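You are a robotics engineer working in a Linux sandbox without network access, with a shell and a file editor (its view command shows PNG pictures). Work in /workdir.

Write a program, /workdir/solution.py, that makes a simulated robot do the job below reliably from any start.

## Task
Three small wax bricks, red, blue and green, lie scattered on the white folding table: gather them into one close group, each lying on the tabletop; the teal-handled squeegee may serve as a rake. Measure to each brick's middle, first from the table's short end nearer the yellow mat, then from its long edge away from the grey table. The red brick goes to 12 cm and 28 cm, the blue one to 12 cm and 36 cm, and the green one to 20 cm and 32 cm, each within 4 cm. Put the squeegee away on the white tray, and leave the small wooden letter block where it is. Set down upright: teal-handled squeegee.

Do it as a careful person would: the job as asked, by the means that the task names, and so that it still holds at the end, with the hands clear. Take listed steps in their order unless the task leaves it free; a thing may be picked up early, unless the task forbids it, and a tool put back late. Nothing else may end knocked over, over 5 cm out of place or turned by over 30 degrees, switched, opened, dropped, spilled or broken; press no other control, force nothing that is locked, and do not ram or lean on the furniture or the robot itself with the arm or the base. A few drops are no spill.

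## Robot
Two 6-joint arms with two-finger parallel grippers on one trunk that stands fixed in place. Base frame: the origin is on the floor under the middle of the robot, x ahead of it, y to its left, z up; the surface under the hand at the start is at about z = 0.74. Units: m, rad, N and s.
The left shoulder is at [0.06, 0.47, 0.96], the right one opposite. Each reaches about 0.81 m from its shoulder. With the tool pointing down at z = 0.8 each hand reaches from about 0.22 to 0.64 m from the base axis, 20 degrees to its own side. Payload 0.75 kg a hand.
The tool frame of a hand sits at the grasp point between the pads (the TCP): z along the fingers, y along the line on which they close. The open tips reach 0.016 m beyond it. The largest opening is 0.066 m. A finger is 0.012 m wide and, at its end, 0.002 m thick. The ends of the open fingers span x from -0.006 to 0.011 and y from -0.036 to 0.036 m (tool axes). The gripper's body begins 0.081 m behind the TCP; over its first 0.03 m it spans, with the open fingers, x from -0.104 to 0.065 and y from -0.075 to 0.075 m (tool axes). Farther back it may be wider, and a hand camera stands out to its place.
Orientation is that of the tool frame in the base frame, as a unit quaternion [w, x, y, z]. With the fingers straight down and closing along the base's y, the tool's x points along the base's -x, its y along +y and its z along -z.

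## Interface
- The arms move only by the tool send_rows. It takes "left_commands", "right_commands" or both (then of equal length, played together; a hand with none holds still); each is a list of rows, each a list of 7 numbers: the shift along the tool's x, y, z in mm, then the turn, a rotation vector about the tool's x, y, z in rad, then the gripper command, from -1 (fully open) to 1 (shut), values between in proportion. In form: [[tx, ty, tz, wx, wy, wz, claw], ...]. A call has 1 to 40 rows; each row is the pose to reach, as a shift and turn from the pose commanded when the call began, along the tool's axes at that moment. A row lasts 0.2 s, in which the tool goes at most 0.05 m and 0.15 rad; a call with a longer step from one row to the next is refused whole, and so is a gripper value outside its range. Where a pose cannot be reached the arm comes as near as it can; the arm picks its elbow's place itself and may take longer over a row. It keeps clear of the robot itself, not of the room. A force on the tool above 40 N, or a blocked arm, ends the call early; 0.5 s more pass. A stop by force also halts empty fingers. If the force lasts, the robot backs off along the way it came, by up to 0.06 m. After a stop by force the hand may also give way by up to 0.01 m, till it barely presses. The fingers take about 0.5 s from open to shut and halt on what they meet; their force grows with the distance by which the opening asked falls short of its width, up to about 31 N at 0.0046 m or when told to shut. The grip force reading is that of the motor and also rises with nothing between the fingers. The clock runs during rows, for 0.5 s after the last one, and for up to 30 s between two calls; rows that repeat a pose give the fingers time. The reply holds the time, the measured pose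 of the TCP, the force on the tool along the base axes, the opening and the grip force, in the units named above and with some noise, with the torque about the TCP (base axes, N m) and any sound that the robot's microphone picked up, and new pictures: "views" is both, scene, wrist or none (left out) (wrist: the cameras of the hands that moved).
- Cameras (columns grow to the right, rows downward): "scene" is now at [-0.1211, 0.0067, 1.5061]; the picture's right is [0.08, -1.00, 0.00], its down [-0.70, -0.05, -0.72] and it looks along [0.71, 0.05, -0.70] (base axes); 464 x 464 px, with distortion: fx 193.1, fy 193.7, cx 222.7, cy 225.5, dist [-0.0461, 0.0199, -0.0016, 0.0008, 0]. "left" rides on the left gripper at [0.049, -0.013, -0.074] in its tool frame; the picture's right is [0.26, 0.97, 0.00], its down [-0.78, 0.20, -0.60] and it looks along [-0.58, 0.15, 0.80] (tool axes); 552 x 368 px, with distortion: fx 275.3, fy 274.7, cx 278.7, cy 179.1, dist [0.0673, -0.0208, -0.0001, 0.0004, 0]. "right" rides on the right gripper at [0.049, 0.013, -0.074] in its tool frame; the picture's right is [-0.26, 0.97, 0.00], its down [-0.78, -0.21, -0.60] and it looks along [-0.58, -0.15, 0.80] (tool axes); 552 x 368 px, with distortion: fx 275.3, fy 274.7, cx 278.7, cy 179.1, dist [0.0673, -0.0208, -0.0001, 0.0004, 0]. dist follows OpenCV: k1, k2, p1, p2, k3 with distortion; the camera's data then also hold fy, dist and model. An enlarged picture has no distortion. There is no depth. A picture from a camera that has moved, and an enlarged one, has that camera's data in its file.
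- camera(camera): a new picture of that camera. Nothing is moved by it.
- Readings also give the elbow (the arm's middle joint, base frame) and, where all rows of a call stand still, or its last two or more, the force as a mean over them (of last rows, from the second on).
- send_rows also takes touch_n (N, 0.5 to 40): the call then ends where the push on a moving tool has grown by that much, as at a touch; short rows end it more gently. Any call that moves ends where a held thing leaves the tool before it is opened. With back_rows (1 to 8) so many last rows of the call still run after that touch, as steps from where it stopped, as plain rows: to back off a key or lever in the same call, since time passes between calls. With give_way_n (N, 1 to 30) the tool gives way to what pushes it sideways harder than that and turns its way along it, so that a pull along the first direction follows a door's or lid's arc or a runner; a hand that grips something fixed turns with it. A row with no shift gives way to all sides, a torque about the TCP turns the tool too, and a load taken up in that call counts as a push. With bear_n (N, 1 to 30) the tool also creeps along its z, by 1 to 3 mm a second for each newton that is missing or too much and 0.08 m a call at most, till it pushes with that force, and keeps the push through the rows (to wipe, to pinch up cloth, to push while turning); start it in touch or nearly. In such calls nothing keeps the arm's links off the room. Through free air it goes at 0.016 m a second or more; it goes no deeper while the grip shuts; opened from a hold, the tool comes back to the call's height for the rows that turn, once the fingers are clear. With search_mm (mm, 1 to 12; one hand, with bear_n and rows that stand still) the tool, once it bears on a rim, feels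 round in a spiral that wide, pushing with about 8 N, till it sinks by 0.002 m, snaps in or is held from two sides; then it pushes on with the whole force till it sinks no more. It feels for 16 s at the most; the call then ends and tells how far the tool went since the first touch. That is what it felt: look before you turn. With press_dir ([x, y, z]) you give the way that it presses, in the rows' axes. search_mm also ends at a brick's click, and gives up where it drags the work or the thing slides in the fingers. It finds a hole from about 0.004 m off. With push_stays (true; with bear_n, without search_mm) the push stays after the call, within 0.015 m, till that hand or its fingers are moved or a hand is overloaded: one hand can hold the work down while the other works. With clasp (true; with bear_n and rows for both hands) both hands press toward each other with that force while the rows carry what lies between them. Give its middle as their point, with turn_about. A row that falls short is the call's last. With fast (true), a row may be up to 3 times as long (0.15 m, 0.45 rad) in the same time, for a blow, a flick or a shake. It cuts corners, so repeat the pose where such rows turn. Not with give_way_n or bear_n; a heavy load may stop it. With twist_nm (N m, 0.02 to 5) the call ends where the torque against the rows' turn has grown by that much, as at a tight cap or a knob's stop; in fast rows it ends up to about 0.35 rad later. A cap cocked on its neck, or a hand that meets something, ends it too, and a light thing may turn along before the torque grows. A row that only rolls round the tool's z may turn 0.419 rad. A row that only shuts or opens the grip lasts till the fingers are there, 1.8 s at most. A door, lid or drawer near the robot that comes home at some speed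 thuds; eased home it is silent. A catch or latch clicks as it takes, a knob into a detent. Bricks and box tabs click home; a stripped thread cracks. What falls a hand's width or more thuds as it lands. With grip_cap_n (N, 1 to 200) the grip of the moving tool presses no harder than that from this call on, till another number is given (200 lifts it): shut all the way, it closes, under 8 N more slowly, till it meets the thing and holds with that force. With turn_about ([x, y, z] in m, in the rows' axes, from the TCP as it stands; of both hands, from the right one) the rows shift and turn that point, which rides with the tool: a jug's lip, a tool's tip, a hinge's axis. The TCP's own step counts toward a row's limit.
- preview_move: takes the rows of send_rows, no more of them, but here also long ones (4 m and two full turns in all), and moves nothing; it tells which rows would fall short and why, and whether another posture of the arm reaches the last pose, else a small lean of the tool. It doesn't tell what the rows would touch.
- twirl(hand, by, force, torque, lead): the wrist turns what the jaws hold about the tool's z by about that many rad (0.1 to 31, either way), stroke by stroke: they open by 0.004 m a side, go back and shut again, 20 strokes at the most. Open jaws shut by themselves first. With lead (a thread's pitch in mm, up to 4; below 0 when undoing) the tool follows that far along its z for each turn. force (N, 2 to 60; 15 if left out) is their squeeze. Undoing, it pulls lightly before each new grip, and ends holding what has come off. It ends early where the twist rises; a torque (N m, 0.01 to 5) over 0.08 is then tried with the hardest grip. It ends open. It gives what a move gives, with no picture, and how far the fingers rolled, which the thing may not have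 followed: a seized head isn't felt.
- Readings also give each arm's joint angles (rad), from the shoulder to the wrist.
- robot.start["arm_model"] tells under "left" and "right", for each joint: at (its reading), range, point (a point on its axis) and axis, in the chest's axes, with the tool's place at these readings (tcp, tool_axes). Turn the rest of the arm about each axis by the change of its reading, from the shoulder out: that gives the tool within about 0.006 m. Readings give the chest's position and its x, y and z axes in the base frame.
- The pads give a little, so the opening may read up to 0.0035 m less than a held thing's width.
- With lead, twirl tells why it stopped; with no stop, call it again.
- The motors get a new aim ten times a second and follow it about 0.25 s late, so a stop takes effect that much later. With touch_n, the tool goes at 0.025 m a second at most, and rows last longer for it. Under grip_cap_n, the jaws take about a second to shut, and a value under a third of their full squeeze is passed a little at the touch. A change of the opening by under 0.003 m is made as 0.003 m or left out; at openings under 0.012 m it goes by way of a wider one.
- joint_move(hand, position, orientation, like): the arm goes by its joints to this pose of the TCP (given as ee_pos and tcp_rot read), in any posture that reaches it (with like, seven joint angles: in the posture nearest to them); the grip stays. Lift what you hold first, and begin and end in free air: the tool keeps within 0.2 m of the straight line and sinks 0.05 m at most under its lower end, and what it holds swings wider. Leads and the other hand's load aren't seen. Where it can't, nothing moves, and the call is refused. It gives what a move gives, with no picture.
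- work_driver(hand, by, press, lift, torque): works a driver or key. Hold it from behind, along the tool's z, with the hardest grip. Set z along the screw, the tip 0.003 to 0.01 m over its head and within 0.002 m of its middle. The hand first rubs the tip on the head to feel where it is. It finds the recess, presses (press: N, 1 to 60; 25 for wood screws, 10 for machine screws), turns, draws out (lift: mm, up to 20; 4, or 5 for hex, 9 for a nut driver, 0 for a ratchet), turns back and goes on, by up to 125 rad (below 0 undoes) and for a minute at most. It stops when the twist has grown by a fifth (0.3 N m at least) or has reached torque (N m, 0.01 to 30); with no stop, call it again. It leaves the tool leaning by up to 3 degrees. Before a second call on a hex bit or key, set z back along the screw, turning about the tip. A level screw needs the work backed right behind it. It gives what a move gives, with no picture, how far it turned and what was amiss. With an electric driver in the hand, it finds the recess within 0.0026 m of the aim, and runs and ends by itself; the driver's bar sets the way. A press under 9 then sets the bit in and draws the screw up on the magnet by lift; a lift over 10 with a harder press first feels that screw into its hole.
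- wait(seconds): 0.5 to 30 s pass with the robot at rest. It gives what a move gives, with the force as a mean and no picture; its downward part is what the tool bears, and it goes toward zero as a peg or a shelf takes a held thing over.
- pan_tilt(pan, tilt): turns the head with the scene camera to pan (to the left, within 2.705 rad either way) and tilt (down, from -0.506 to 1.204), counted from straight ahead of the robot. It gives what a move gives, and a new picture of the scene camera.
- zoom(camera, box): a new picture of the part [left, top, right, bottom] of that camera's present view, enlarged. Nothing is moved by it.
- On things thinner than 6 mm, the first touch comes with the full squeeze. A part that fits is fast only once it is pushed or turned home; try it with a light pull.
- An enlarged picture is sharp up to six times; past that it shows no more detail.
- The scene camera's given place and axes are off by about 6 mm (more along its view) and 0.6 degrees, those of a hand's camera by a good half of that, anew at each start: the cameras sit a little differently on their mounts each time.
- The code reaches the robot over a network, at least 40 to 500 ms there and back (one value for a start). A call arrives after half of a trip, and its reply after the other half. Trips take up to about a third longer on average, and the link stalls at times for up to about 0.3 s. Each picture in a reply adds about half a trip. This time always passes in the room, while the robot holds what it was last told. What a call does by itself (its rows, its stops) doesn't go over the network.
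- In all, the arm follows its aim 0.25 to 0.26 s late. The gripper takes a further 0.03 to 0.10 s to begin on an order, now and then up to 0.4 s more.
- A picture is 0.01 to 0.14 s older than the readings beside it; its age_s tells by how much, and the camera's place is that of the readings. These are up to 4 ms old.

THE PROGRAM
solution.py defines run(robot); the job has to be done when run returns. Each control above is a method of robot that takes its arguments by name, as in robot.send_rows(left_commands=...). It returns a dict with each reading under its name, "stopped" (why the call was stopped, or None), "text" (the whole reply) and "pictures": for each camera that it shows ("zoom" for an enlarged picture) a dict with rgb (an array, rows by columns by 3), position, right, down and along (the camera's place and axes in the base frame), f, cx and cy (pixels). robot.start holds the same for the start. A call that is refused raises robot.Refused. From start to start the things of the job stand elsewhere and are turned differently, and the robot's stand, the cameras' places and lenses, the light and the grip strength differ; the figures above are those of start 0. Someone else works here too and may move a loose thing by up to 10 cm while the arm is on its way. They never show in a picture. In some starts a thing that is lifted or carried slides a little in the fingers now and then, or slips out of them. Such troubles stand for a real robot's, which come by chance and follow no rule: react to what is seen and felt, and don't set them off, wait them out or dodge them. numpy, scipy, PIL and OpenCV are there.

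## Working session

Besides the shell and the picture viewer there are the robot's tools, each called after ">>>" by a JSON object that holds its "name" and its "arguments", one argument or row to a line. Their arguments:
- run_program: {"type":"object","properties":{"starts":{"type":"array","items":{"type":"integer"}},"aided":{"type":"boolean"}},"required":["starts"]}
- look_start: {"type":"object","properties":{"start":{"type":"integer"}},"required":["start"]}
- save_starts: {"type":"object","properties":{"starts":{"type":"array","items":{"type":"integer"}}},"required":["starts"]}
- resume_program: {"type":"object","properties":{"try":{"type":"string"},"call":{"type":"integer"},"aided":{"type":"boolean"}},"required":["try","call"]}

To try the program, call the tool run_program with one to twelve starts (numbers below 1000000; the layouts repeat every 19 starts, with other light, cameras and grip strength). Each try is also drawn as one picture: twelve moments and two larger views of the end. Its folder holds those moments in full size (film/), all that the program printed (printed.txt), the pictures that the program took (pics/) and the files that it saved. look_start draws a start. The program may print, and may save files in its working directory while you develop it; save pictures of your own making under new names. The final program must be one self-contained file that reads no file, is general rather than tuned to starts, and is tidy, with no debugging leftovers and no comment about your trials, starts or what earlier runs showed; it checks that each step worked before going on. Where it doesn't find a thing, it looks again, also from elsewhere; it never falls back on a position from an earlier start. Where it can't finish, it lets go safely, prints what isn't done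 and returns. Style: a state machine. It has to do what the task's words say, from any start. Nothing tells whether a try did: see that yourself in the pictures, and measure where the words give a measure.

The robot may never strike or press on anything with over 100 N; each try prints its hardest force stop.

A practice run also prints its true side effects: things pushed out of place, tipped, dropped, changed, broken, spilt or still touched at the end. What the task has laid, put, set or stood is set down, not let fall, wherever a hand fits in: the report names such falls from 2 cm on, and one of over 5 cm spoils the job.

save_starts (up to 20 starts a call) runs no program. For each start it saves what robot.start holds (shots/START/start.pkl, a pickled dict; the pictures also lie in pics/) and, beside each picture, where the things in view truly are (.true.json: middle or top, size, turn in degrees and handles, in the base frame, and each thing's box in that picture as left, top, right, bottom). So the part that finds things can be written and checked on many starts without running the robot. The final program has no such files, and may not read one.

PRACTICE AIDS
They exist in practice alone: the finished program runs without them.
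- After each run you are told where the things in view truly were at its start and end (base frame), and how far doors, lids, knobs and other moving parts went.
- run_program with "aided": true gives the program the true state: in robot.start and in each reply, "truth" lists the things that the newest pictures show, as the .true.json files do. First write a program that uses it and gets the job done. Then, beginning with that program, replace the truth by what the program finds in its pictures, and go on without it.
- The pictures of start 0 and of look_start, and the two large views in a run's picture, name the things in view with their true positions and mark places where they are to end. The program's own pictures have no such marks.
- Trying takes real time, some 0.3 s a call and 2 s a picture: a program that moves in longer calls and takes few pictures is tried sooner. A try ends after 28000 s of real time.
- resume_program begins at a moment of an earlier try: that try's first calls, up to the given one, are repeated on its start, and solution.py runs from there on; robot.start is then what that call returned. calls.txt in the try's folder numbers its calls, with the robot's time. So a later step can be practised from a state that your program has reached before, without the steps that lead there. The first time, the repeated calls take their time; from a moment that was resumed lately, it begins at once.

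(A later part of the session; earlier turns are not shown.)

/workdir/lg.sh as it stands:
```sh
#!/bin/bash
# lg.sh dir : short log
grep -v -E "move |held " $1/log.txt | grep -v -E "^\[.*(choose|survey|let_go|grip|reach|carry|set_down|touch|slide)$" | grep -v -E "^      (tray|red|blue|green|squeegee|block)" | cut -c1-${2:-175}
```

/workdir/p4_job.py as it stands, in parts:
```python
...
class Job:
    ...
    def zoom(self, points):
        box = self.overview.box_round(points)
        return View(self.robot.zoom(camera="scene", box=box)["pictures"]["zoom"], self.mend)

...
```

```bash
cd /workdir && cat p1_view.py p1b_table.py p1c_things.py p1d_tray.py dbg.py pk.py
```

```text
# -------------------------------------------------------------------- vision

class View:
    """A picture with its camera; `mend` is a correction (shift, turn in its own axes) of the camera's pose."""

    def __init__(self, picture, mend=None):
        self.given_pos = np.array(picture["position"], float)
        self.given_rot = Rotation.from_matrix(np.column_stack([picture["right"], picture["down"], picture["along"]])).as_matrix()
        self.correct(np.zeros(6) if mend is None else mend)
        self.focal = np.array([picture["f"], picture.get("fy", picture["f"])], float)
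        self.centre = np.array([picture["cx"], picture["cy"]], float)
        self.dist = np.array(picture.get("dist", np.zeros(5)), float)
        rgb = cv2.GaussianBlur(picture["rgb"].astype(np.float32), (0, 0), 0.6)
        self.size = np.array(rgb.shape[1::-1])
        some = rgb[::4, ::4].reshape(-1, 3)
        pale = some[np.ptp(some, axis=1) < 0.25 * some.max(axis=1) + 1]
        light = pale.mean(axis=1)
        self.rgb = rgb / np.median(pale[light >= np.percentile(light, 75)], axis=0).astype(np.float32)
        self.hue, self.saturation, self.value = cv2.split(cv2.cvtColor(self.rgb, cv2.COLOR_RGB2HSV))
        self.grey = self.rgb.mean(axis=2)

    def correct(self, mend):
        self.pos = self.given_pos + mend[:3]
        self.rot = self.given_rot @ turn(mend[3:])

    def project(self, points):
        local = (np.asarray(points) - self.pos) @ self.rot
        flat = local[..., :2] / np.maximum(local[..., 2:], 1e-3)
        square = np.minimum((flat ** 2).sum(axis=-1, keepdims=True), 3.0)
        return flat * (1 + self.dist[0] * square + self.dist[1] * square ** 2) * self.focal + self.centre

    def straighten(self, pixels):
        """Pixels as they would lie without distortion, counted from the picture's centre."""
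        flat = seen = (np.asarray(pixels, float) - self.centre) / self.focal
        for _ in range(5):
            square = (flat ** 2).sum(axis=-1, keepdims=True)
            flat = seen / (1 + self.dist[0] * square + self.dist[1] * square ** 2)
        return flat * self.focal

    def on_plane(self, pixels, height):
        flat = self.straighten(pixels) / self.focal
        rays = np.concatenate([flat, np.ones_like(flat[..., :1])], axis=-1) @ self.rot.T
        return self.pos + rays * (height - self.pos[2]) / np.minimum(rays[..., 2:], -1e-3)

    def sample(self, layer, points):
        """The layer's values at a grid of points in the room; nan outside the picture."""
        pixels = self.project(points).astype(np.float32)
        return cv2.remap(layer.astype(np.float32), pixels[..., 0], pixels[..., 1], cv2.INTER_LINEAR,
                         borderMode=cv2.BORDER_CONSTANT, borderValue=np.nan)

    def coloured(self, colour):
        low, high, saturation = colour
        return ((self.hue - low) % 360 < (high - low) % 360) & (self.saturation > saturation) & (self.value > 0.14)

    def silhouette(self, points):
        hull = cv2.convexHull(np.round(self.project(points) * 8).astype(np.int32))
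        return cv2.fillConvexPoly(np.zeros(self.grey.shape, np.uint8), hull, 1, shift=3) > 0

    def box_round(self, points):
        pixels = self.project(points)
        return [int(v) for v in np.clip(np.r_[pixels.min(axis=0), pixels.max(axis=0)], 0, np.tile(self.size - 1, 2))]


class Table:
    """The white table. Places on it count from its near short end and from its right long edge."""

    LENGTH, WIDTH = 1.80, 0.74

    def __init__(self, x, y, yaw):
        self.corner, self.rot = np.array([x, y, TABLE_Z]), yawed(yaw)

    def point(self, along, across, height=0.0):
        return self.corner + np.stack(np.broadcast_arrays(along, across, height), axis=-1) @ self.rot.T

    def measure(self, points):
        return (np.asarray(points) - self.corner) @ self.rot


def sketch_table(view):
    """The table's place to a few centimetres: a bright band of its width that ends at a darker wall."""
    ahead, across = np.meshgrid(np.arange(0.45, 1.7, 0.02), np.arange(-1.0, 1.0, 0.005), indexing="ij")
    gap, best = int(Table.WIDTH / 0.005), (0.0, 0.0, 0.0)
    for yaw in np.radians(np.arange(-10, 10.1, 1.0)):
        grey = np.nan_to_num(view.sample(view.grey, Table(0, 0, yaw).point(ahead, across)))
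        rise = np.clip(grey[:, 6:] - grey[:, :-6], -0.15, 0.15).mean(axis=0)
        score = np.minimum(rise[:-gap], -rise[gap:]) + 0.25 * (rise[:-gap] - rise[gap:])
        best = max(best, (score.max(), across[0, 3 + score.argmax()], yaw))
    strength, right, yaw = best
    frame = Table(0, 0, yaw)
    ahead, across = np.meshgrid(np.arange(1.6, 2.6, 0.01), right + np.linspace(0.1, 0.64, 30), indexing="ij")
    grey = view.sample(view.grey, frame.point(ahead, across))
    fall = np.median(np.nan_to_num(grey[:-6] - grey[6:]), axis=1)
    if strength < 0.04 or fall.max() < 0.03:
        return None
    return Table(*frame.point(ahead[3 + fall.argmax(), 0] - Table.LENGTH, right)[:2], yaw)


def table_marks(view, table, reach):
    """Pixels on the table's edges and on its fold, each with the table coordinate (axis, value) it should have."""
    steps = np.linspace(-reach, reach, 61)
    sides, ends = np.arange(0.12, 1.72, 0.05), np.arange(0.08, 0.68, 0.03)
    marks = []
    for axis, value, outward, stations in ((1, 0.0, -1, sides), (1, Table.WIDTH, 1, sides), (0, 0.0, -1, ends),
                                           (0, Table.LENGTH, 1, ends), (0, Table.LENGTH / 2, 0, ends)):
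        for station in stations:
            grid = np.meshgrid(value + steps * (outward or 1) * (1 + (value > 1)), station + np.linspace(-0.015, 0.015, 7))
            points = table.point(*(grid if axis == 0 else grid[::-1]))
            grey = view.sample(view.grey, points).mean(axis=0)
            if not np.isfinite(grey).all() or grey[:8].mean() < 0.65 or (axis == 0 and grey.min() < 0.4):
                continue
            if outward:
                edge = np.r_[0, 0, grey[:-4] - grey[4:], 0, 0]
                first = int(np.argmax(edge > 0.5 * edge.max()))
                index = first + int(edge[first:first + 8].argmax())
            else:
                edge = np.median(grey) - grey
                index = int(edge.argmax())
            if edge[index] > 0.025 and 2 < index < 58:
                marks.append((*view.project(points[3, index]), axis, value))
    return np.array(marks).reshape(-1, 4)


def fit_table(view, table):
    """The table's place and the scene camera's correction that make its outline true to size; None if they can't."""
    state = np.r_[table.corner[:2], heading_of(table.rot[:, 0]), np.zeros(6)]
    spread = np.r_[np.inf, np.inf, 0.01, [0.007] * 3, [0.01] * 3]

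    def errors(state):
        view.correct(state[3:])
        places = Table(*state[:3]).measure(view.on_plane(marks[:, :2], TABLE_Z))
        axis = marks[:, 2].astype(int)
        blur = np.where(axis == 0, 0.004 + 0.004 * marks[:, 3], 0.003)
        return np.r_[(places[np.arange(len(marks)), axis] - marks[:, 3]) / blur, state / spread]

    for reach in (0.06, 0.03, 0.02):
        marks = table_marks(view, Table(*state[:3]), reach)
        if len(marks) < 40:
            return None
        state = least_squares(errors, state, loss="cauchy", x_scale=0.01).x
        good = marks[np.abs(errors(state)[:len(marks)]) < 2]
    counts = [np.sum((good[:, 2] == 1) & (good[:, 3] == edge)) for edge in (0.0, Table.WIDTH)] + [np.sum(good[:, 2] == 0)]
    return (Table(*state[:3]), state[3:]) if min(counts) >= 12 else None


def box_points(size, rounding, middle=(0, 0, 0)):
    signs = np.array([[a, b, c] for a in (-1, 1) for b in (-1, 1) for c in (-1, 1)])
    bulges = np.array([[1, 0, 0], [0, 1, 0], [0, 0, 1], [1, 1, 0], [1, 0, 1], [0, 1, 1]])
    bulges = bulges / np.linalg.norm(bulges, axis=1, keepdims=True)
    return (signs[:, None] * (np.array(size) / 2 - rounding + rounding * bulges)).reshape(-1, 3) + middle


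class Kind:
    """A thing's size (long side first) and the colour (hues from, to, least saturation) and shape of its coloured part."""

    def __init__(self, size, colour=None, shape=None):
        self.size, self.colour, self.shape = np.array(size), colour, shape


BRICK_SIZE = (0.060, 0.044, 0.018)
BRICKS = ("red", "blue", "green")
KINDS = {
    "red": Kind(BRICK_SIZE, (335, 12, 0.30), box_points(BRICK_SIZE, 0.003)),
    "blue": Kind(BRICK_SIZE, (199, 235, 0.25), box_points(BRICK_SIZE, 0.003)),
    "green": Kind(BRICK_SIZE, (70, 140, 0.15), box_points(BRICK_SIZE, 0.003)),
    "squeegee": Kind((0.130, 0.032, 0.070), (165, 200, 0.23), box_points((0.130, 0.032, 0.056), 0.0005, (0, 0, 0.007))),
    "block": Kind((0.050, 0.034, 0.023), (14, 42, 0.16), box_points((0.050, 0.034, 0.023), 0.0005)),
    "tray": Kind((0.160, 0.130, 0.018)),
}


class Thing:
    def __init__(self, name, pos, rot, misfit=0.0, size=None):
        self.name, self.pos, self.rot, self.misfit = name, pos, rot, misfit
        self.size = KINDS[name].size if size is None else np.array(size)

    @property
    def heading(self):
        return heading_of(self.rot[:, 0])

    @property
    def tilt(self):
        return float(np.arccos(np.clip(self.rot[2, 2], -1, 1)))

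    @property
    def height(self):
        return float(np.abs(self.rot[2]) @ self.size)

    def clearance(self, points):
        """Distance of each point from the thing's box."""
        outside = np.abs((points - self.pos) @ self.rot) - self.size / 2
        return np.linalg.norm(np.maximum(outside, 0), axis=-1) + np.minimum(outside.max(axis=-1), 0)


def with_glare(view, mask):
    """The mask filled out over the glare that borders on it; None where there is none."""
    _, labels, stats, _ = cv2.connectedComponentsWithStats((view.grey > 1.06).astype(np.uint8))
    beside = np.unique(labels[cv2.dilate(mask.astype(np.uint8), np.ones((15, 15), np.uint8)) > 0])
    spots = [i for i in beside if i > 0 and 0.05 < stats[i, cv2.CC_STAT_AREA] / mask.sum() < 8]
    if not spots:
        return None
    pixels = cv2.findNonZero((mask | np.isin(labels, spots)).astype(np.uint8))
    return cv2.fillConvexPoly(np.zeros(mask.shape, np.uint8), cv2.convexHull(pixels), 1) > 0


def patches(view, name, allowed):
    """Masks of what has this thing's colour where `allowed` holds, largest first; parts of one thing are joined."""
    kind = KINDS[name]
    coloured = view.coloured(kind.colour).astype(np.uint8)
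    count, labels, stats, middles = cv2.connectedComponentsWithStats(cv2.morphologyEx(coloured, cv2.MORPH_OPEN, np.ones((3, 3), np.uint8)))
    places, areas = view.on_plane(middles, TABLE_Z + kind.size[2] / 2), stats[:, cv2.CC_STAT_AREA]
    left = [i for i in np.argsort(-areas) if i > 0 and areas[i] >= 25 and allowed(places[i])]
    found = []
    while left and len(found) < 3:
        group = [i for i in left if flat_distance(places[i], places[left[0]]) < kind.size[0] and areas[i] > 0.05 * areas[left[0]]]
        left = [i for i in left if i not in group]
        found.append(np.isin(labels, group))
    if found:
        rims = cv2.connectedComponents(coloured)[1]
        shiny = with_glare(view, np.isin(rims, rims[found[0]]))
        found += [] if shiny is None else [shiny]
    return found


def free_outline(view, name, mask):
    """The mask's outline without the stretches along the picture's rim, the robot's black parts or other things."""
    covers = (view.value < 0.36) & (view.saturation < 0.25)
    for other in set(BRICKS + ("squeegee",)) - {name}:
        covers |= view.coloured(KINDS[other].colour) & ~mask
    hidden = cv2.dilate(cv2.morphologyEx(covers.astype(np.uint8), cv2.MORPH_OPEN, np.ones((4, 4), np.uint8)), np.ones((7, 7), np.uint8))
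    hidden[:2], hidden[-2:], hidden[:, :2], hidden[:, -2:] = 1, 1, 1, 1
    contours, _ = cv2.findContours(mask.astype(np.uint8), cv2.RETR_EXTERNAL, cv2.CHAIN_APPROX_NONE)
    pixels = np.vstack([contour[:, 0] for contour in contours])
    pixels = pixels[hidden[pixels[:, 1], pixels[:, 0]] == 0]
    return view.straighten(pixels[::len(pixels) // 120 + 1]), hidden.astype(bool)


def outline_errors(view, outline, points):
    """How many pixels each outline point lies outside the silhouette of the convex body of `points`."""
    local = (points - view.pos) @ view.rot
    flat = local[:, :2] / np.maximum(local[:, 2:], 0.005) * view.focal
    hull = flat[cv2.convexHull(flat.astype(np.float32), returnPoints=False)[:, 0]]
    edges = np.roll(hull, -1, axis=0) - hull
    normals = edges[:, ::-1] * [1, -1] / (np.linalg.norm(edges, axis=1, keepdims=True) + 1e-9)
    return (outline @ normals.T - (normals * hull).sum(axis=1)).max(axis=1) + 0.5


def fit_thing(view, name, mask, guesses, spread):
    """The pose whose silhouette best matches the mask, within about `spread` (shift, turn) of one of the guesses."""
    shape = KINDS[name].shape
    outline, hidden = free_outline(view, name, mask)
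    if len(outline) < 20:
        return None

    def pose(change, guess):
        level = yawed(heading_of(guess[1][:, 0]))
        return guess[0] + level @ change[:3], turn(level @ change[3:]) @ guess[1]

    def errors(change, guess):
        pos, rot = pose(change, guess)
        off = outline_errors(view, outline, shape @ rot.T + pos)
        return np.r_[np.sign(off) * np.sqrt(np.log1p(off ** 2)) * np.sqrt(30 / len(off)), change / spread]

    guesses = sorted(guesses, key=lambda guess: np.sum(errors(np.zeros(6), guess) ** 2))[:3]
    fits = [(least_squares(errors, np.zeros(6), args=(guess,), x_scale=[0.01] * 3 + [0.2] * 3, max_nfev=40), guess) for guess in guesses]
    fit, guess = min(fits, key=lambda pair: pair[0].cost)
    pos, rot = pose(fit.x, guess)
    hidden |= (view.saturation > 0.28) & ~mask
    wrong = (view.silhouette(shape @ rot.T + pos) != mask) & ~hidden
    return Thing(name, pos, rot, misfit=wrong.sum() / mask.sum())


def resting_guesses(view, name, mask, floor, rolls):
    guesses = []
    for roll in rolls:
        lie = turn([roll, 0, 0])
        height = floor + np.abs(lie[2]) @ KINDS[name].size / 2
        middle = view.on_plane([columns.mean(), rows.mean()], height + (lie @ KINDS[name].shape.mean(axis=0))[2])
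        for heading in np.arange(0, np.pi, np.pi / 12):
            rot = yawed(heading) @ lie
            guesses.append((middle - rot @ KINDS[name].shape.mean(axis=0), rot))
    return guesses


def find_thing(view, name, allowed, spread, floor=TABLE_Z, rolls=(0.0,)):
    """The thing resting on `floor`, rolled about its long side by one of `rolls`; None where nothing fits."""
    fits = [fit_thing(view, name, mask, resting_guesses(view, name, mask, floor, rolls), spread)
            for mask in patches(view, name, allowed)]
    return min((fit for fit in fits if fit and fit.misfit < 0.45), key=lambda fit: fit.misfit, default=None)


def has_left(view, thing, allowed):
    """Whether most of what shows of a thing lies outside the place where it was."""
    masks = patches(view, thing.name, allowed)
    was = view.silhouette(box_points(thing.size + 0.008, 0.0) @ thing.rot.T + thing.pos)
    return bool(masks) and (masks[0] & ~was).sum() > max(0.3 * masks[0].sum(), 40)


SCENE_SPREAD = np.array([1, 1, 0.001, 0.004, 0.004, 10])
HAND_SPREAD = np.array([1, 1, 0.008, 0.05, 0.05, 10])
HELD_SPREAD = np.array([0.01, 0.002, 0.03, 0.015, 0.15, 0.015])


def find_tray(view, table, known=None):
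    """The white tray: a light rim with shade outside it and a dark wall inside it.

    Where it is `known` to have stood, less of it needs to show."""
    cell, half = 0.002, 290
    length, width, height = KINDS["tray"].size
    offsets = np.arange(-half, half + 1) * cell
    along, across = np.meshgrid(0.38 + offsets, Table.WIDTH / 2 + offsets)
    pale = np.where((view.value < 0.36) | ((view.saturation > 0.25) & view.coloured((60, 15, 0.25))), np.nan, view.grey)
    top = view.sample(pale, table.point(along, across, height))
    weight = ((along > 0.02) & (along < 0.8) & (across > 0.02) & (across < Table.WIDTH - 0.02)).astype(np.float32)
    if known:
        weight *= 1 + (np.linalg.norm(table.point(along, across, height / 2) - known.pos, axis=-1) < 0.012)
    best = (0.0, None, None)
    for degrees in range(0, 180, 3):
        spin = cv2.getRotationMatrix2D((half, half), degrees, 1)
        grey = cv2.warpAffine(top, spin, top.shape, borderValue=np.nan)
        score = np.zeros_like(grey)
        for axis, reach, side in ((1, length / 2, width), (0, width / 2, length)):
            for sign in (-1, 1):
                outside, rim, wall, floor = (np.roll(grey, -sign * round((reach - inward) / cell), axis)
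                                             for inward in (-0.004, 0.005, 0.013, 0.021))
                evidence = np.clip(rim - outside, -0.04, 0.1) + np.clip(np.minimum(rim, floor) - wall, -0.02, 0.1)
                span = int((side - 0.03) / cell) | 1
                score += cv2.blur(np.nan_to_num(evidence), (1, span) if axis else (span, 1))
        score *= cv2.warpAffine(weight, spin, top.shape)
        row, column = np.unravel_index(score.argmax(), score.shape)
        if score[row, column] > best[0]:
            best = (score[row, column], (cv2.invertAffineTransform(spin) @ [column, row, 1] - half) * cell, np.radians(degrees))
    score, shift, heading = best
    if score < 0.3:
        return None
    return Thing("tray", table.point(0.38 + shift[0], Table.WIDTH / 2 + shift[1], height / 2), table.rot @ yawed(heading), -score)


# ---- debugging (development only)
import pickle, time
np.set_printoptions(precision=3, suppress=True, linewidth=200)
class Spy:
    def __init__(self, robot):
        self._r, self.start, self.Refused, self.n, self.clock = robot, robot.start, robot.Refused, 0, 0
        self.truth, self.last, self.state = robot.start.get("truth"), {}, None
        pickle.dump({k: v for k, v in robot.start.items() if k != "pictures"}, open("start.pkl", "wb"))
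    def __getattr__(self, name):
        f = getattr(self._r, name)
        def call(**kw):
            r = f(**kw); self.n += 1
            self.clock = r.get("clock", self.clock)
            if r.get("truth"): self.truth = r["truth"]
            if r.get("stopped"): print(f"   #{self.n} STOPPED", r["stopped"])
            for line in r["text"].splitlines():
                if "sound" in line or "microphone" in line or "heard" in line: print(f"   #{self.n} SOUND", line)
            for k in r:
                if k.startswith(("left_", "right_")): self.last[k] = r[k]
            if r.get("pictures") and SAVE:
                pickle.dump(dict(self.last, state=self.state, **{k: v for k, v in r.items() if k in ("pictures", "truth")}), open(f"pic{self.n:03d}.pkl", "wb"))
            return r
        return call
def _show(t):
    return "None" if t is None else f"{t.name} {t.pos} hd {np.degrees(t.heading):.0f} tilt {np.degrees(t.tilt):.1f} mis {t.misfit:.2f}"
def _run(self):
    state = self.find_table
    while state:
        name = state.__name__
        print(f"[{self.robot.clock:.0f}s #{self.robot.n}] {name}")
        self.robot.state = (name, self.plan and (self.plan.arm.side, self.plan.thing.name), {n: (t.pos, t.rot) for n, t in self.things.items()}, self.mend,
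                            self.table and (self.table.corner, self.table.rot), getattr(self.plan, "target", None) and (self.plan.target.pos, self.plan.target.rot))
        state = state()
        if name == "survey":
            for t in self.things.values(): print("     ", _show(t))
        if name == "choose" and self.plan and state != self.finish:
            p = self.plan
            if isinstance(p, Carry): print("   PLAN carry", p.arm.side, f"lean {np.degrees(p.grip.lean):.0f} cost {p.cost:.1f} final {p.final}", _show(p.thing), "->", _show(p.target))
            else: print("   PLAN draw", p.arm.side, f"lean {np.degrees(np.arccos(-p.tool(p.thing.pos[None])[1][0][2,2])):.0f} cost {p.cost:.1f}", _show(p.thing), p.shift)
        if name == "grip": print("    opening", self.plan.arm.opening)
Job.run = _run
_glance = Job.glance
def glance(self, *a, **k):
    old = dict(self.things); r = _glance(self, *a, **k)
    for n, t in self.things.items():
        if t is not old.get(n): print(f"    #{self.robot.n} MOVED", _show(old.get(n)), "->", _show(t))
    return r
Job.glance = glance
_slid = Job.slid_by
def slid_by(self, grip):
    r = _slid(self, grip)
    print(f"    #{self.robot.n} {'SLID' if r > 0.012 else 'held'} {r * 1000:.0f} grip {grip.pos * 1000}")
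    return r
Job.slid_by = slid_by
_sight = Job.sight
def sight(self, arm, thing, *a, **k):
    s = _sight(self, arm, thing, *a, **k)
    print(f"    #{self.robot.n} sight", _show(s), "" if s is None else f"off {(s.pos - thing.pos) * 1000} up {np.degrees(s.rot[:2, 2])}")
    return s
Job.sight = sight
_move = Arm.move
def move(self, pos, rot, *a, **k):
    ok = _move(self, pos, rot, *a, **k)
    if MOVES or not ok: print(f"      #{self.robot.n} move {self.side} {pos} ok {ok} err {np.round((self.pos - pos) * 1000, 1)} str {self.stretch(pos, rot):.3f} F {self.reply[self.side + '_wrist_force']} op {self.opening}")
    return ok
Arm.move = move
SAVE, MOVES = True, True
def run(robot):
    import io, sys, contextlib, traceback
    log = io.StringIO()
    with contextlib.redirect_stdout(log):
        try:
            job = Job(Spy(robot)); job.run()
        except Exception:
            print("CRASH", traceback.format_exc())
    open("log.txt", "w").write(log.getvalue())
    print("rounds", job.rounds, "\n".join(l[:130] for l in log.getvalue().splitlines() if any(w in l for w in ("CRASH", "Error", "Not done", "MOVED", "STOPPED", "SOUND", "SLID")))[:900])
import sys,pickle,cv2,numpy as np,glob
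# pk.py dir cols scale n n n ... : montage of saved pictures
d,cols,sc=sys.argv[1],int(sys.argv[2]),float(sys.argv[3]); L=[]
for n in sys.argv[4:]:
    dd=d
    if ':' in n: dd,n=n.split(':'); dd=glob.glob(f'runs/*_start{dd}')[-1] if dd.isdigit() else dd
    r=pickle.load(open(f'{dd}/pic{int(n):03d}.pkl','rb'))
    for k,p in r['pictures'].items():
        c=np.zeros((464,552,3),np.uint8); i=p['rgb'][...,::-1]; c[:i.shape[0],:i.shape[1]]=i
        c=cv2.resize(c,None,fx=sc,fy=sc,interpolation=cv2.INTER_AREA); cv2.putText(c,f"{dd.split('start')[-1]}:{n} {r['state'][0] if r.get('state') else ''}",(3,14),0,0.5,(255,0,255),1); L.append(c)
while len(L)%cols: L.append(np.zeros_like(L[0]))
cv2.imwrite('my/a.png',np.vstack([np.hstack(L[i:i+cols]) for i in range(0,len(L),cols)]))
```

```bash
cd /workdir; ls runs | tail -20; ./lg.sh runs/010_start47 | head -40
```

```text
006_start23
006_start26
006_start27
006_start28
006_start32
006_start33
006_start36
007_start4
008_start22
008_start25
009_start38
009_start39
009_start40
009_start42
009_start43
009_start47
010_start39
010_start42
010_start45
010_start47
[0s #0] find_table
   PLAN carry right lean 0 cost 0.2 final True red [ 0.469 -0.324  0.749] hd -68 tilt 0.0 mis 0.00 -> red [ 0.479 -0.137  0.749] hd -90 tilt 0.0 mis 0.00
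    #10 sight red [ 0.462 -0.325  0.747] hd -73 tilt 2.8 mis 0.02 off [-6.814 -0.813 -1.983] up [ 1.966 -2.034]
    #12 sight red [ 0.464 -0.33   0.747] hd -73 tilt 5.1 mis 0.02 off [ 1.781 -5.256  0.137] up [ 2.616 -4.344]
    opening 0.0432
   PLAN draw left lean 44 cost 6.1 blue [0.668 0.111 0.749] hd 26 tilt 0.0 mis 0.12 [-0.189 -0.154  0.   ]
    #41 sight None 
   PLAN draw left lean 46 cost 6.8 blue [0.668 0.111 0.749] hd 25 tilt 0.0 mis 0.12 [-0.189 -0.154  0.   ]
    #48 sight None 
   PLAN draw left lean 46 cost 6.8 blue [0.668 0.111 0.749] hd 25 tilt 0.0 mis 0.13 [-0.189 -0.154  0.   ]
    #55 sight None 
   PLAN draw left lean 44 cost 8.1 blue [0.668 0.111 0.749] hd 26 tilt 0.0 mis 0.12 [-0.189 -0.154  0.   ]
    #62 sight None 
   PLAN draw left lean 46 cost 8.8 blue [0.668 0.111 0.749] hd 25 tilt 0.0 mis 0.13 [-0.189 -0.154  0.   ]
    #69 sight None 
   PLAN draw left lean 46 cost 8.8 blue [0.668 0.111 0.749] hd 25 tilt 0.0 mis 0.11 [-0.189 -0.154  0.   ]
    #76 sight None 
   PLAN draw left lean 44 cost 10.1 blue [0.668 0.111 0.749] hd 25 tilt 0.0 mis 0.13 [-0.189 -0.154  0.   ]
    #83 sight None 
   PLAN draw left lean 46 cost 10.8 blue [0.668 0.111 0.749] hd 25 tilt 0.0 mis 0.13 [-0.189 -0.154  0.   ]
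    #90 sight None 
   PLAN draw left lean 46 cost 10.8 blue [0.668 0.111 0.749] hd 26 tilt 0.0 mis 0.12 [-0.189 -0.154  0.   ]
    #97 sight None 
   PLAN draw left lean 44 cost 12.1 blue [0.668 0.111 0.749] hd 25 tilt 0.0 mis 0.13 [-0.189 -0.154  0.   ]
    #104 sight None 
   PLAN draw left lean 46 cost 12.8 blue [0.668 0.111 0.749] hd 25 tilt 0.0 mis 0.13 [-0.189 -0.154  0.   ]
    #111 sight None 
   PLAN draw left lean 46 cost 12.8 blue [0.668 0.111 0.749] hd 26 tilt 0.0 mis 0.12 [-0.189 -0.154  0.   ]
    #118 sight None 
   PLAN draw left lean 44 cost 14.1 blue [0.668 0.111 0.749] hd 26 tilt 0.0 mis 0.11 [-0.189 -0.154  0.   ]
    #125 sight None 
   PLAN draw left lean 46 cost 14.8 blue [0.668 0.111 0.749] hd 26 tilt 0.0 mis 0.12 [-0.189 -0.154  0.   ]
    #132 sight None 
   PLAN draw left lean 46 cost 14.8 blue [0.668 0.111 0.749] hd 25 tilt 0.0 mis 0.13 [-0.189 -0.154  0.   ]
    #139 sight None 
   PLAN draw left lean 44 cost 16.2 blue [0.668 0.111 0.749] hd 25 tilt 0.0 mis 0.13 [-0.189 -0.154  0.   ]
    #146 sight None 
   PLAN draw left lean 46 cost 16.8 blue [0.668 0.111 0.749] hd 25 tilt 0.0 mis 0.13 [-0.189 -0.154  0.   ]
    #153 sight None 
   PLAN draw left lean 46 cost 16.8 blue [0.668 0.111 0.749] hd 25 tilt 0.0 mis 0.12 [-0.189 -0.154  0.   ]
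```

```bash
cd /workdir && python3 pk.py runs/010_start47 2 1 40 41 && sed -n 1,400p runs/010_start39/log.txt | grep -n "" | sed -n '/#19[0-9]/,$p' | head -90 | cut -c1-200
```

```text
253:[312s #190] choose
254:   PLAN carry left lean 24 cost 1.0 final True squeegee [ 0.43  -0.03   0.775] hd -81 tilt 0.0 mis 0.00 -> squeegee [0.429 0.252 0.787] hd 18 tilt 0.0 mis 0.00
255:[312s #190] reach
256:      #191 move left [0.396 0.051 0.96 ] ok True err [ 2.7  3.6 -4.7] str 0.573 F [-16.4, 21.4, -6.3] op 0.0657
257:      #192 move left [0.423 0.019 0.898] ok True err [-1.  -1.2 -2. ] str 0.524 F [17.2, -18.7, -1.2] op 0.0657
258:    #194 sight squeegee [ 0.44  -0.025  0.762] hd -83 tilt 3.8 mis 0.03 off [  9.8     5.521 -12.545] up [-2.376 -2.898]
259:      #195 move left [0.433 0.002 0.846] ok True err [ 1.9 -1.8  3.9] str 0.537 F [-13.6, 16.7, 1.6] op 0.0657
260:    #196 sight squeegee [ 0.437 -0.027  0.766] hd -83 tilt 3.8 mis 0.02 off [-2.923 -2.437  3.375] up [-0.468 -3.729]
261:      #197 move left [ 0.436 -0.023  0.791] ok True err [-0.9  0.7 -0.7] str 0.560 F [-18.6, 19.8, 3.0] op 0.0657
262:      #198 move left [ 0.436 -0.024  0.788] ok True err [-0.1 -0.7 -0.4] str 0.560 F [-16.0, 19.3, 4.7] op 0.0657
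263:      #199 move left [ 0.437 -0.025  0.785] ok True err [-0.7  0.3 -0.6] str 0.561 F [-14.9, 19.3, 5.5] op 0.0657
264:      #200 move left [ 0.437 -0.026  0.782] ok True err [ 0.2  0.3 -0.8] str 0.562 F [-14.9, 18.2, 4.3] op 0.0657
265:      #201 move left [ 0.437 -0.027  0.779] ok True err [-0.3  0.  -0.6] str 0.563 F [-15.2, 20.9, 4.4] op 0.0657
266:[331s #201] grip
267:    #203 held -2 grip [-9.555 -4.767 11.775]
268:    opening 0.0315
269:[333s #203] carry
270:      #204 move left [ 0.437 -0.029  0.827] ok True err [-3.3  3.4 -9.7] str 0.566 F [-1.1, 0.9, -9.8] op 0.0315
271:    #205 held -1 grip [-9.219 -4.539 11.023]
272:      #206 move left [0.436 0.013 0.827] ok True err [ 2.3  1.  -0.2] str 0.540 F [17.4, -21.3, -6.8] op 0.0315
273:    #207 held -1 grip [-7.84  -3.554 10.082]
274:      #208 move left [0.435 0.026 0.827] ok True err [-0.6 -0.5  1.1] str 0.531 F [19.0, -20.1, -6.8] op 0.0315
275:    #209 held 1 grip [-7.969 -3.303 10.598]
276:      #210 move left [0.434 0.054 0.827] ok True err [ 0.  -1.5  0. ] str 0.513 F [16.5, -18.8, -6.9] op 0.0315
277:    #211 held -0 grip [-8.015 -3.273 10.536]
278:      #212 move left [0.433 0.095 0.827] ok True err [-0.6  1.2  1.1] str 0.486 F [13.9, -17.1, -6.6] op 0.0315
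279:    #213 held 0 grip [-7.588 -3.411 10.832]
280:      #214 move left [0.432 0.137 0.827] ok True err [-0.3 -0.9 -0.1] str 0.459 F [13.8, -14.9, -8.2] op 0.0315
281:    #215 held -0 grip [-7.695 -3.492 10.555]
282:      #216 move left [0.431 0.178 0.827] ok True err [0.6 1.  0.8] str 0.431 F [13.5, -13.0, -6.6] op 0.0315
283:    #217 held 1 grip [-7.467 -3.746 11.273]
284:      #218 move left [0.43  0.192 0.827] ok True err [-0.2 -0.6  0.1] str 0.422 F [12.5, -13.3, -7.6] op 0.0315
285:    #219 held -1 grip [-7.431 -3.895 10.666]
286:      #220 move left [0.43  0.22  0.827] ok True err [-0.2 -0.5  0.3] str 0.403 F [11.7, -12.4, -8.2] op 0.0315
287:    #221 held -1 grip [-6.491 -3.023 10.038]
288:      #222 move left [0.429 0.247 0.827] ok True err [-0.7 -1.   0.2] str 0.384 F [11.7, -12.6, -7.4] op 0.0315
289:    #223 held 1 grip [-6.916 -3.485 11.012]
290:[356s #224] set_down
291:      #225 move left [0.431 0.249 0.805] ok True err [ 1.5 -0.2  3.2] str 0.381 F [2.6, -3.1, 4.9] op 0.0315
292:      #226 move left [0.431 0.249 0.802] ok True err [1.2 0.3 2.9] str 0.381 F [2.2, -3.5, 5.1] op 0.0315
293:      #227 move left [0.431 0.249 0.799] ok True err [1.2 0.7 2.7] str 0.381 F [0.3, -1.5, 4.7] op 0.0315
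294:      #228 move left [0.431 0.249 0.796] ok True err [1.4 0.5 4.2] str 0.381 F [-0.6, -2.3, 8.4] op 0.0315
295:      #229 move left [0.431 0.249 0.793] ok True err [ 2.5 -0.1  6.9] str 0.381 F [-1.1, -0.5, 12.6] op 0.0315
296:[364s #229] let_go
297:      #231 move left [0.429 0.249 0.804] ok True err [-0.2 -0.2  0.3] str 0.380 F [10.1, -6.8, -9.7] op 0.0486
298:[367s #231] survey
299:      #232 move left [0.417 0.246 0.882] ok True err [2.4 1.  2.1] str 0.386 F [1.6, 1.0, -9.5] op 0.0483
300:      #233 move left [0.419 0.247 0.96 ] ok True err [-1.  -1.2  1.8] str 0.468 F [-14.2, 8.6, -4.4] op 0.0483
301:      #234 move left [0.34 0.47 1.02] ok True err [-1.3 -3.3 -2.7] str 0.382 F [13.8, -0.2, 3.2] op 0.0661
302:      tray [0.429 0.252 0.749] hd 165 tilt 0.0 mis -0.60
303:      block [ 0.717 -0.137  0.752] hd 90 tilt 0.0 mis 0.08
304:      red [ 0.244 -0.042  0.749] hd 162 tilt 0.0 mis 0.06
305:      blue [0.239 0.046 0.749] hd 18 tilt 0.0 mis 0.04
306:      green [ 0.331 -0.007  0.749] hd 33 tilt 0.0 mis 0.11
307:      squeegee [0.396 0.279 0.787] hd 3 tilt 0.0 mis 0.24
308:[375s #235] choose
309:   PLAN carry left lean 12 cost 1.0 final True squeegee [0.396 0.279 0.787] hd 3 tilt 0.0 mis 0.00 -> squeegee [0.429 0.252 0.787] hd 18 tilt 0.0 mis 0.00
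310:[375s #235] reach
311:      #236 move left [0.372 0.278 0.96 ] ok True err [0.  4.4 0.4] str 0.418 F [-11.9, 8.5, -1.8] op 0.0661
312:      #237 move left [0.372 0.278 0.913] ok True err [ 0.5 -0.  -0.1] str 0.365 F [13.7, -8.3, 0.2] op 0.0661
313:    #239 sight None 
314:[382s #239] survey
315:      #240 move left [0.373 0.278 0.96 ] ok True err [-1.8  0.2 -2. ] str 0.418 F [-12.3, 6.1, -4.2] op 0.0661
316:      #241 move left [0.34 0.47 1.02] ok True err [ 0.5 -2.  -1.1] str 0.382 F [1.2, 0.1, -9.1] op 0.0661
317:      tray [0.429 0.252 0.749] hd 165 tilt 0.0 mis -0.59
318:      block [ 0.717 -0.137  0.752] hd 89 tilt 0.0 mis 0.06
319:      red [ 0.244 -0.042  0.749] hd 162 tilt 0.0 mis 0.06
320:      blue [0.239 0.046 0.749] hd 18 tilt 0.0 mis 0.04
321:      green [ 0.331 -0.007  0.749] hd 32 tilt 0.0 mis 0.12
322:      squeegee [0.396 0.279 0.787] hd 3 tilt 0.0 mis 0.24
323:[389s #242] choose
324:   PLAN carry left lean 0 cost 1.4 final True squeegee [0.396 0.279 0.787] hd 3 tilt 0.0 mis 0.00 -> squeegee [0.429 0.252 0.787] hd 18 tilt 0.0 mis 0.00
325:[389s #242] reach
326:      #243 move left [0.399 0.279 0.96 ] ok True err [ 1.1  3.3 -0.7] str 0.437 F [-12.9, 8.4, -1.9] op 0.0661
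327:      #244 move left [0.399 0.279 0.91 ] ok True err [-0.2 -0.6  3.1] str 0.417 F [2.3, -0.4, 5.4] op 0.0661
328:    #246 sight squeegee [0.37  0.279 0.823] hd 7 tilt 8.2 mis 0.03 off [-26.419  -0.087  35.632] up [-3.305  7.526]
329:      #247 move left [0.368 0.289 0.9  ] ok True err [-0.2  0.5 -3.2] str 0.361 F [13.3, -8.2, -1.9] op 0.0661
330:    #248 sight None 
331:[399s #248] survey
332:      #249 move left [0.368 0.29  0.96 ] ok True err [ 0.9  0.1 -0.7] str 0.409 F [1.1, 0.4, -8.5] op 0.0661
333:      #250 move left [0.34 0.47 1.02] ok True err [-0.6 -0.3  0.5] str 0.382 F [3.5, -0.9, -8.8] op 0.0661
334:      tray [0.429 0.252 0.749] hd 165 tilt 0.0 mis -0.59
335:      block [ 0.716 -0.136  0.752] hd 92 tilt 0.0 mis 0.08
336:      red [ 0.244 -0.042  0.749] hd 162 tilt 0.0 mis 0.06
337:      blue [0.239 0.046 0.749] hd 18 tilt 0.0 mis 0.04
338:      green [ 0.331 -0.007  0.749] hd 32 tilt 0.0 mis 0.13
339:      squeegee [0.379 0.274 0.787] hd 3 tilt 0.0 mis 0.21
340:[404s #251] choose
341:   PLAN carry left lean 12 cost 3.0 final True squeegee [0.379 0.274 0.787] hd 3 tilt 0.0 mis 0.00 -> squeegee [0.429 0.252 0.787] hd 18 tilt 0.0 mis 0.00
342:[404s #251] reach
```

View /workdir/my/a.png

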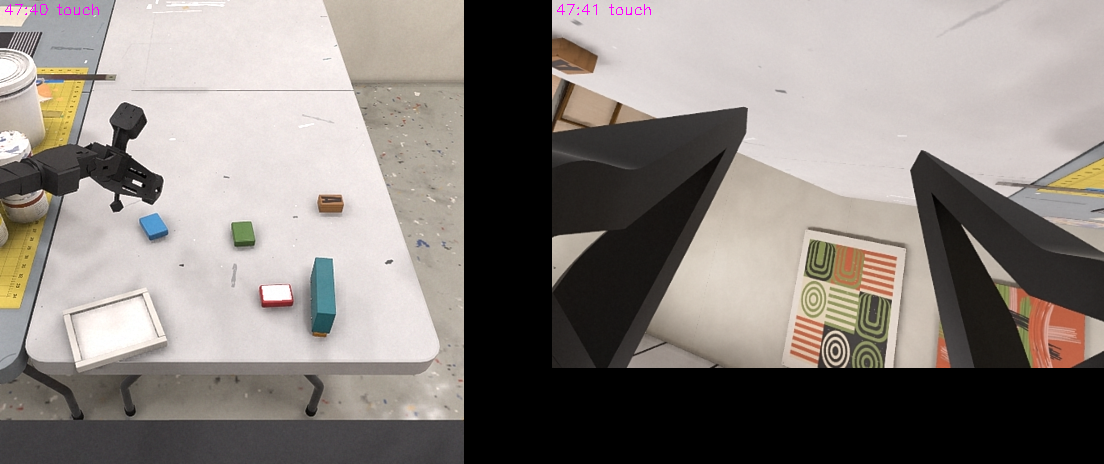

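```bash
cd /workdir && python3 pk.py runs/010_start39 3 1 196 203 223 224 235 239; cat runs/010_start39/calls.txt | sed -n 228,240p | cut -c1-300; ls runs/010_start39 runs/010_start39/film
```

```text
228 362.8 s send_rows
229 363.9 s send_rows
230 365.4 s send_rows
231 366.8 s send_rows
232 368.5 s send_rows
233 371.6 s send_rows
234 375.3 s send_rows
235 375.7 s zoom
236 380.2 s send_rows
237 381.9 s send_rows
238 382.4 s zoom
239 383.9 s camera
240 385.9 s send_rows
runs/010_start39:
calls.txt
film
film.png
log.txt
pic005.pkl
pic006.pkl
pic007.pkl
pic011.pkl
pic012.pkl
pic014.pkl
pic019.pkl
pic022.pkl
pic023.pkl
pic026.pkl
pic029.pkl
pic030.pkl
pic032.pkl
pic044.pkl
pic048.pkl
pic049.pkl
pic051.pkl
pic057.pkl
pic062.pkl
pic077.pkl
pic080.pkl
pic081.pkl
pic083.pkl
pic090.pkl
pic096.pkl
pic111.pkl
pic114.pkl
pic115.pkl
pic117.pkl
pic124.pkl
pic129.pkl
pic144.pkl
pic147.pkl
pic148.pkl
pic151.pkl
pic158.pkl
pic160.pkl
pic162.pkl
pic164.pkl
pic166.pkl
pic168.pkl
pic170.pkl
pic172.pkl
pic174.pkl
pic175.pkl
pic190.pkl
pic193.pkl
pic194.pkl
pic196.pkl
pic203.pkl
pic205.pkl
pic207.pkl
pic209.pkl
pic211.pkl
pic213.pkl
pic215.pkl
pic217.pkl
pic219.pkl
pic221.pkl
pic223.pkl
pic224.pkl
pic235.pkl
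pic238.pkl
pic239.pkl
pic242.pkl
pic245.pkl
pic246.pkl
pic248.pkl
pic251.pkl
pic254.pkl
pic255.pkl
pic257.pkl
pic260.pkl
pic263.pkl
pic264.pkl
pic266.pkl
pic269.pkl
pic272.pkl
pic273.pkl
pic275.pkl
pic278.pkl
pic281.pkl
pic282.pkl
pic284.pkl
pic287.pkl
pic290.pkl
pic291.pkl
pic294.pkl
pic297.pkl
pic298.pkl
pic300.pkl
pic303.pkl
pic306.pkl
pic307.pkl
pic309.pkl
pic312.pkl
pic315.pkl
pic316.pkl
pic318.pkl
pic321.pkl
pic324.pkl
pic325.pkl
pic328.pkl
pic331.pkl
pic332.pkl
pic334.pkl
pic337.pkl
pic340.pkl
pic341.pkl
pic344.pkl
pic347.pkl
pic348.pkl
pic350.pkl
pic353.pkl
pic356.pkl
pic357.pkl
pic360.pkl
pic363.pkl
pic364.pkl
pic366.pkl
pic369.pkl
pic372.pkl
pic373.pkl
pic376.pkl
pic379.pkl
pic380.pkl
pic382.pkl
pic385.pkl
pic388.pkl
pic389.pkl
pic391.pkl
pic394.pkl
pic397.pkl
pic398.pkl
pic400.pkl
pic403.pkl
pic406.pkl
pic407.pkl
pic410.pkl
pic413.pkl
pic414.pkl
pic416.pkl
pic419.pkl
pics
printed.txt
solution.py
start.pkl

runs/010_start39/film:
00_0s.png
01_39s.png
02_64s.png
03_99s.png
04_124s.png
05_175s.png
06_224s.png
07_312s.png
08_389s.png
09_531s.png
10_624s.png
11_710s.png
```

View /workdir/my/a.png

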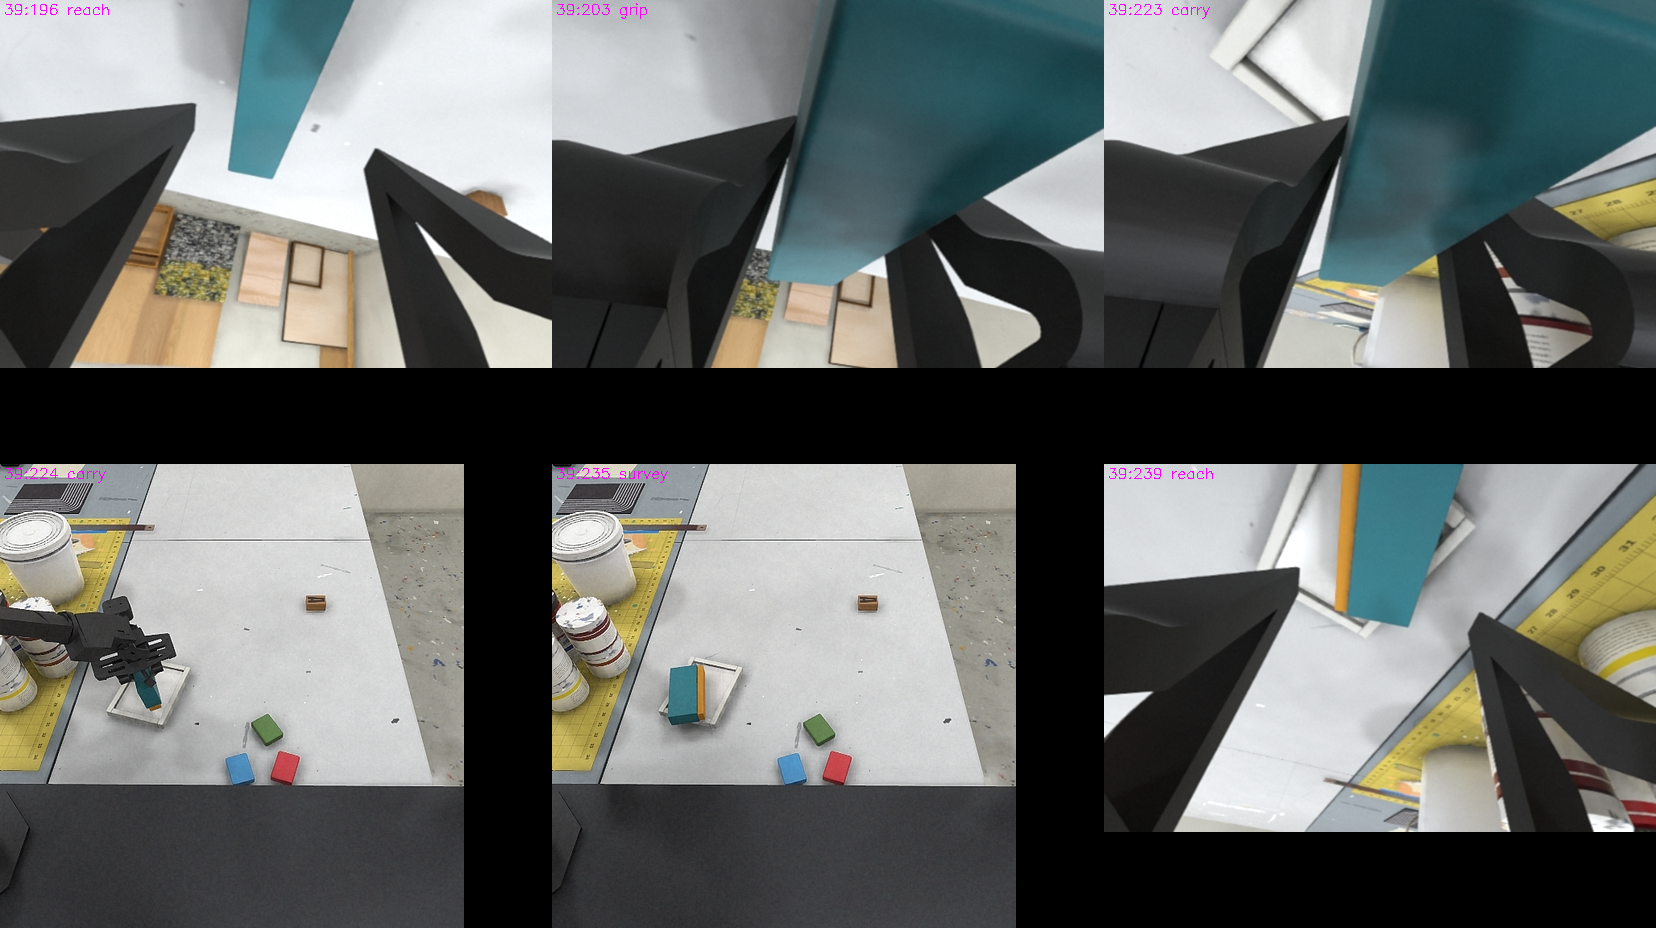

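```bash
cd /workdir && cp solution.py my/solution_010.py && cat > solution.py <<'EOF'
import pickle
def run(robot):
    print({k: v for k, v in robot.start.items() if k.startswith("left")})
    r = robot.zoom(camera="scene", box=[100, 190, 200, 290]); print([ (t.get('name'), t) for t in r.get("truth", []) if 'squee' in str(t) or 'tray' in str(t)])
    robot.camera(camera="left")
    for claw in (-0.2, -0.45):
        r = robot.send_rows(left_commands=[[0,0,0,0,0,0,claw]]*2)
        print(r["left_ee_pos"], r["left_opening"], r["left_wrist_force"])
        r = robot.zoom(camera="scene", box=[100, 190, 200, 290]); print([t for t in r.get("truth", []) if 'squee' in str(t)])
        robot.camera(camera="left")
EOF
```

```text
(no output)
```

>>> {"name": "resume_program", "arguments": {
  "try": "010_start39",
  "call": 229,
  "aided": true
}}

```text
start 39: the program ran to its end; ended at 370 s after 8 calls; force stops 0; side effects: squeegee is still touched; picture: runs/011_start39/film.png
truly, at the start (base frame, m): encaustic wax cake middle [0.589, 0.079, 0.749], turned 56.0 degrees; white folding table top [1.04, 0.05, 0.74], turned 180.0 degrees; encaustic wax cake middle [0.602, -0.242, 0.749], turned -164.0 degrees; encaustic wax cake middle [0.588, 0.256, 0.749], turned -50.0 degrees; teal-handled squeegee middle [0.515, -0.156, 0.775], turned 11.0 degrees; gesso tray middle [0.436, 0.255, 0.749], turned 75.0 degrees; paint jar lid middle [0.519, 0.488, 0.9], turned 114.0 degrees; paint jar middle [0.519, 0.488, 0.865], turned 114.0 degrees; paint jar lid middle [0.52, 0.488, 0.817], turned 105.0 degrees; paint jar middle [0.52, 0.488, 0.782], turned 105.0 degrees; paint jar lid middle [0.427, 0.555, 0.9], turned 114.0 degrees; paint jar middle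 [0.427, 0.555, 0.865], turned 114.0 degrees; paint jar lid middle [0.428, 0.555, 0.817], turned 105.0 degrees; paint jar middle [0.428, 0.555, 0.782], turned 105.0 degrees; wood type letter A middle [0.722, -0.13, 0.751], turned 180.0 degrees; paint jar lid middle [0.552, 0.602, 0.9], turned 114.0 degrees
truly, at the end (base frame, m): encaustic wax cake middle [0.337, -0.003, 0.749], turned -57.0 degrees; white folding table top [1.04, 0.05, 0.74], turned 180.0 degrees; encaustic wax cake middle [0.251, -0.038, 0.749], turned -107.0 degrees; encaustic wax cake middle [0.246, 0.05, 0.749], turned 108.0 degrees; teal-handled squeegee middle [0.425, 0.259, 0.789], turned -159.0 degrees; gesso tray middle [0.437, 0.255, 0.749], turned 75.0 degrees; paint jar middle [0.52, 0.488, 0.782], turned 105.0 degrees; paint jar lid middle [0.52, 0.488, 0.817], turned 105.0 degrees; paint jar middle [0.519, 0.488, 0.865], turned 114.0 degrees; paint jar lid middle [0.519, 0.488, 0.9], turned 114.0 degrees; paint jar middle [0.428, 0.555, 0.782], turned 105.0 degrees; paint jar lid middle [0.428, 0.555, 0.817], turned 105.0 degrees; paint jar middle [0.427, 0.555, 0.865], turned 114.0 degrees; paint jar lid middle [0.427, 0.555, 0.9], turned 114.0 degrees; paint jar middle [0.553, 0.602, 0.782], turned 105.0 degrees; paint jar lid middle [0.553, 0.602, 0.817], turned 105.0 degrees
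{'left_ee_pos': [0.4332, 0.2491, 0.8005], 'left_tcp_rot': [0.21, -0.156, 0.965, 0.019], 'left_wrist_force': [-2.1, -1.1, 12.2], 'left_ft_torque': [0.3, 0.38, 0.24], 'left_opening': 0.0315, 'left_grip_force': 32.1, 'left_joint angles': [0.688, 0.436, 0.0, 1.979, -0.667, 0.567, 1.548], 'left_elbow': [0.2002, 0.3549, 1.207], "left joints allow a turn about the tool's z of": [4.538, -1.396]}
[('teal-handled squeegee', {'name': 'teal-handled squeegee', 'centre': [0.428, 0.253, 0.79], 'size': [0.13, 0.032, 0.07], 'yaw': -159.0, 'tilt': 5, 'foot_top_z': [0.752, 0.828]}), ('gesso tray', {'name': 'gesso tray', 'centre': [0.437, 0.255, 0.749], 'size': [0.13, 0.16, 0.018], 'yaw': 75.0, 'tilt': 0, 'foot_top_z': [0.74, 0.758]})]
[0.4322, 0.2504, 0.7963] 0.0395 [-0.8, 1.0, 5.8]
[{'name': 'teal-handled squeegee', 'centre': [0.426, 0.257, 0.789], 'size': [0.13, 0.032, 0.07], 'yaw': -159.0, 'tilt': 12, 'foot_top_z': [0.751, 0.828]}]
[0.4321, 0.2503, 0.7959] 0.0475 [-0.7, -0.6, 5.7]
[{'name': 'teal-handled squeegee', 'centre': [0.425, 0.258, 0.789], 'size': [0.13, 0.032, 0.07], 'yaw': -159.0, 'tilt': 15, 'foot_top_z': [0.751, 0.827]}]
```

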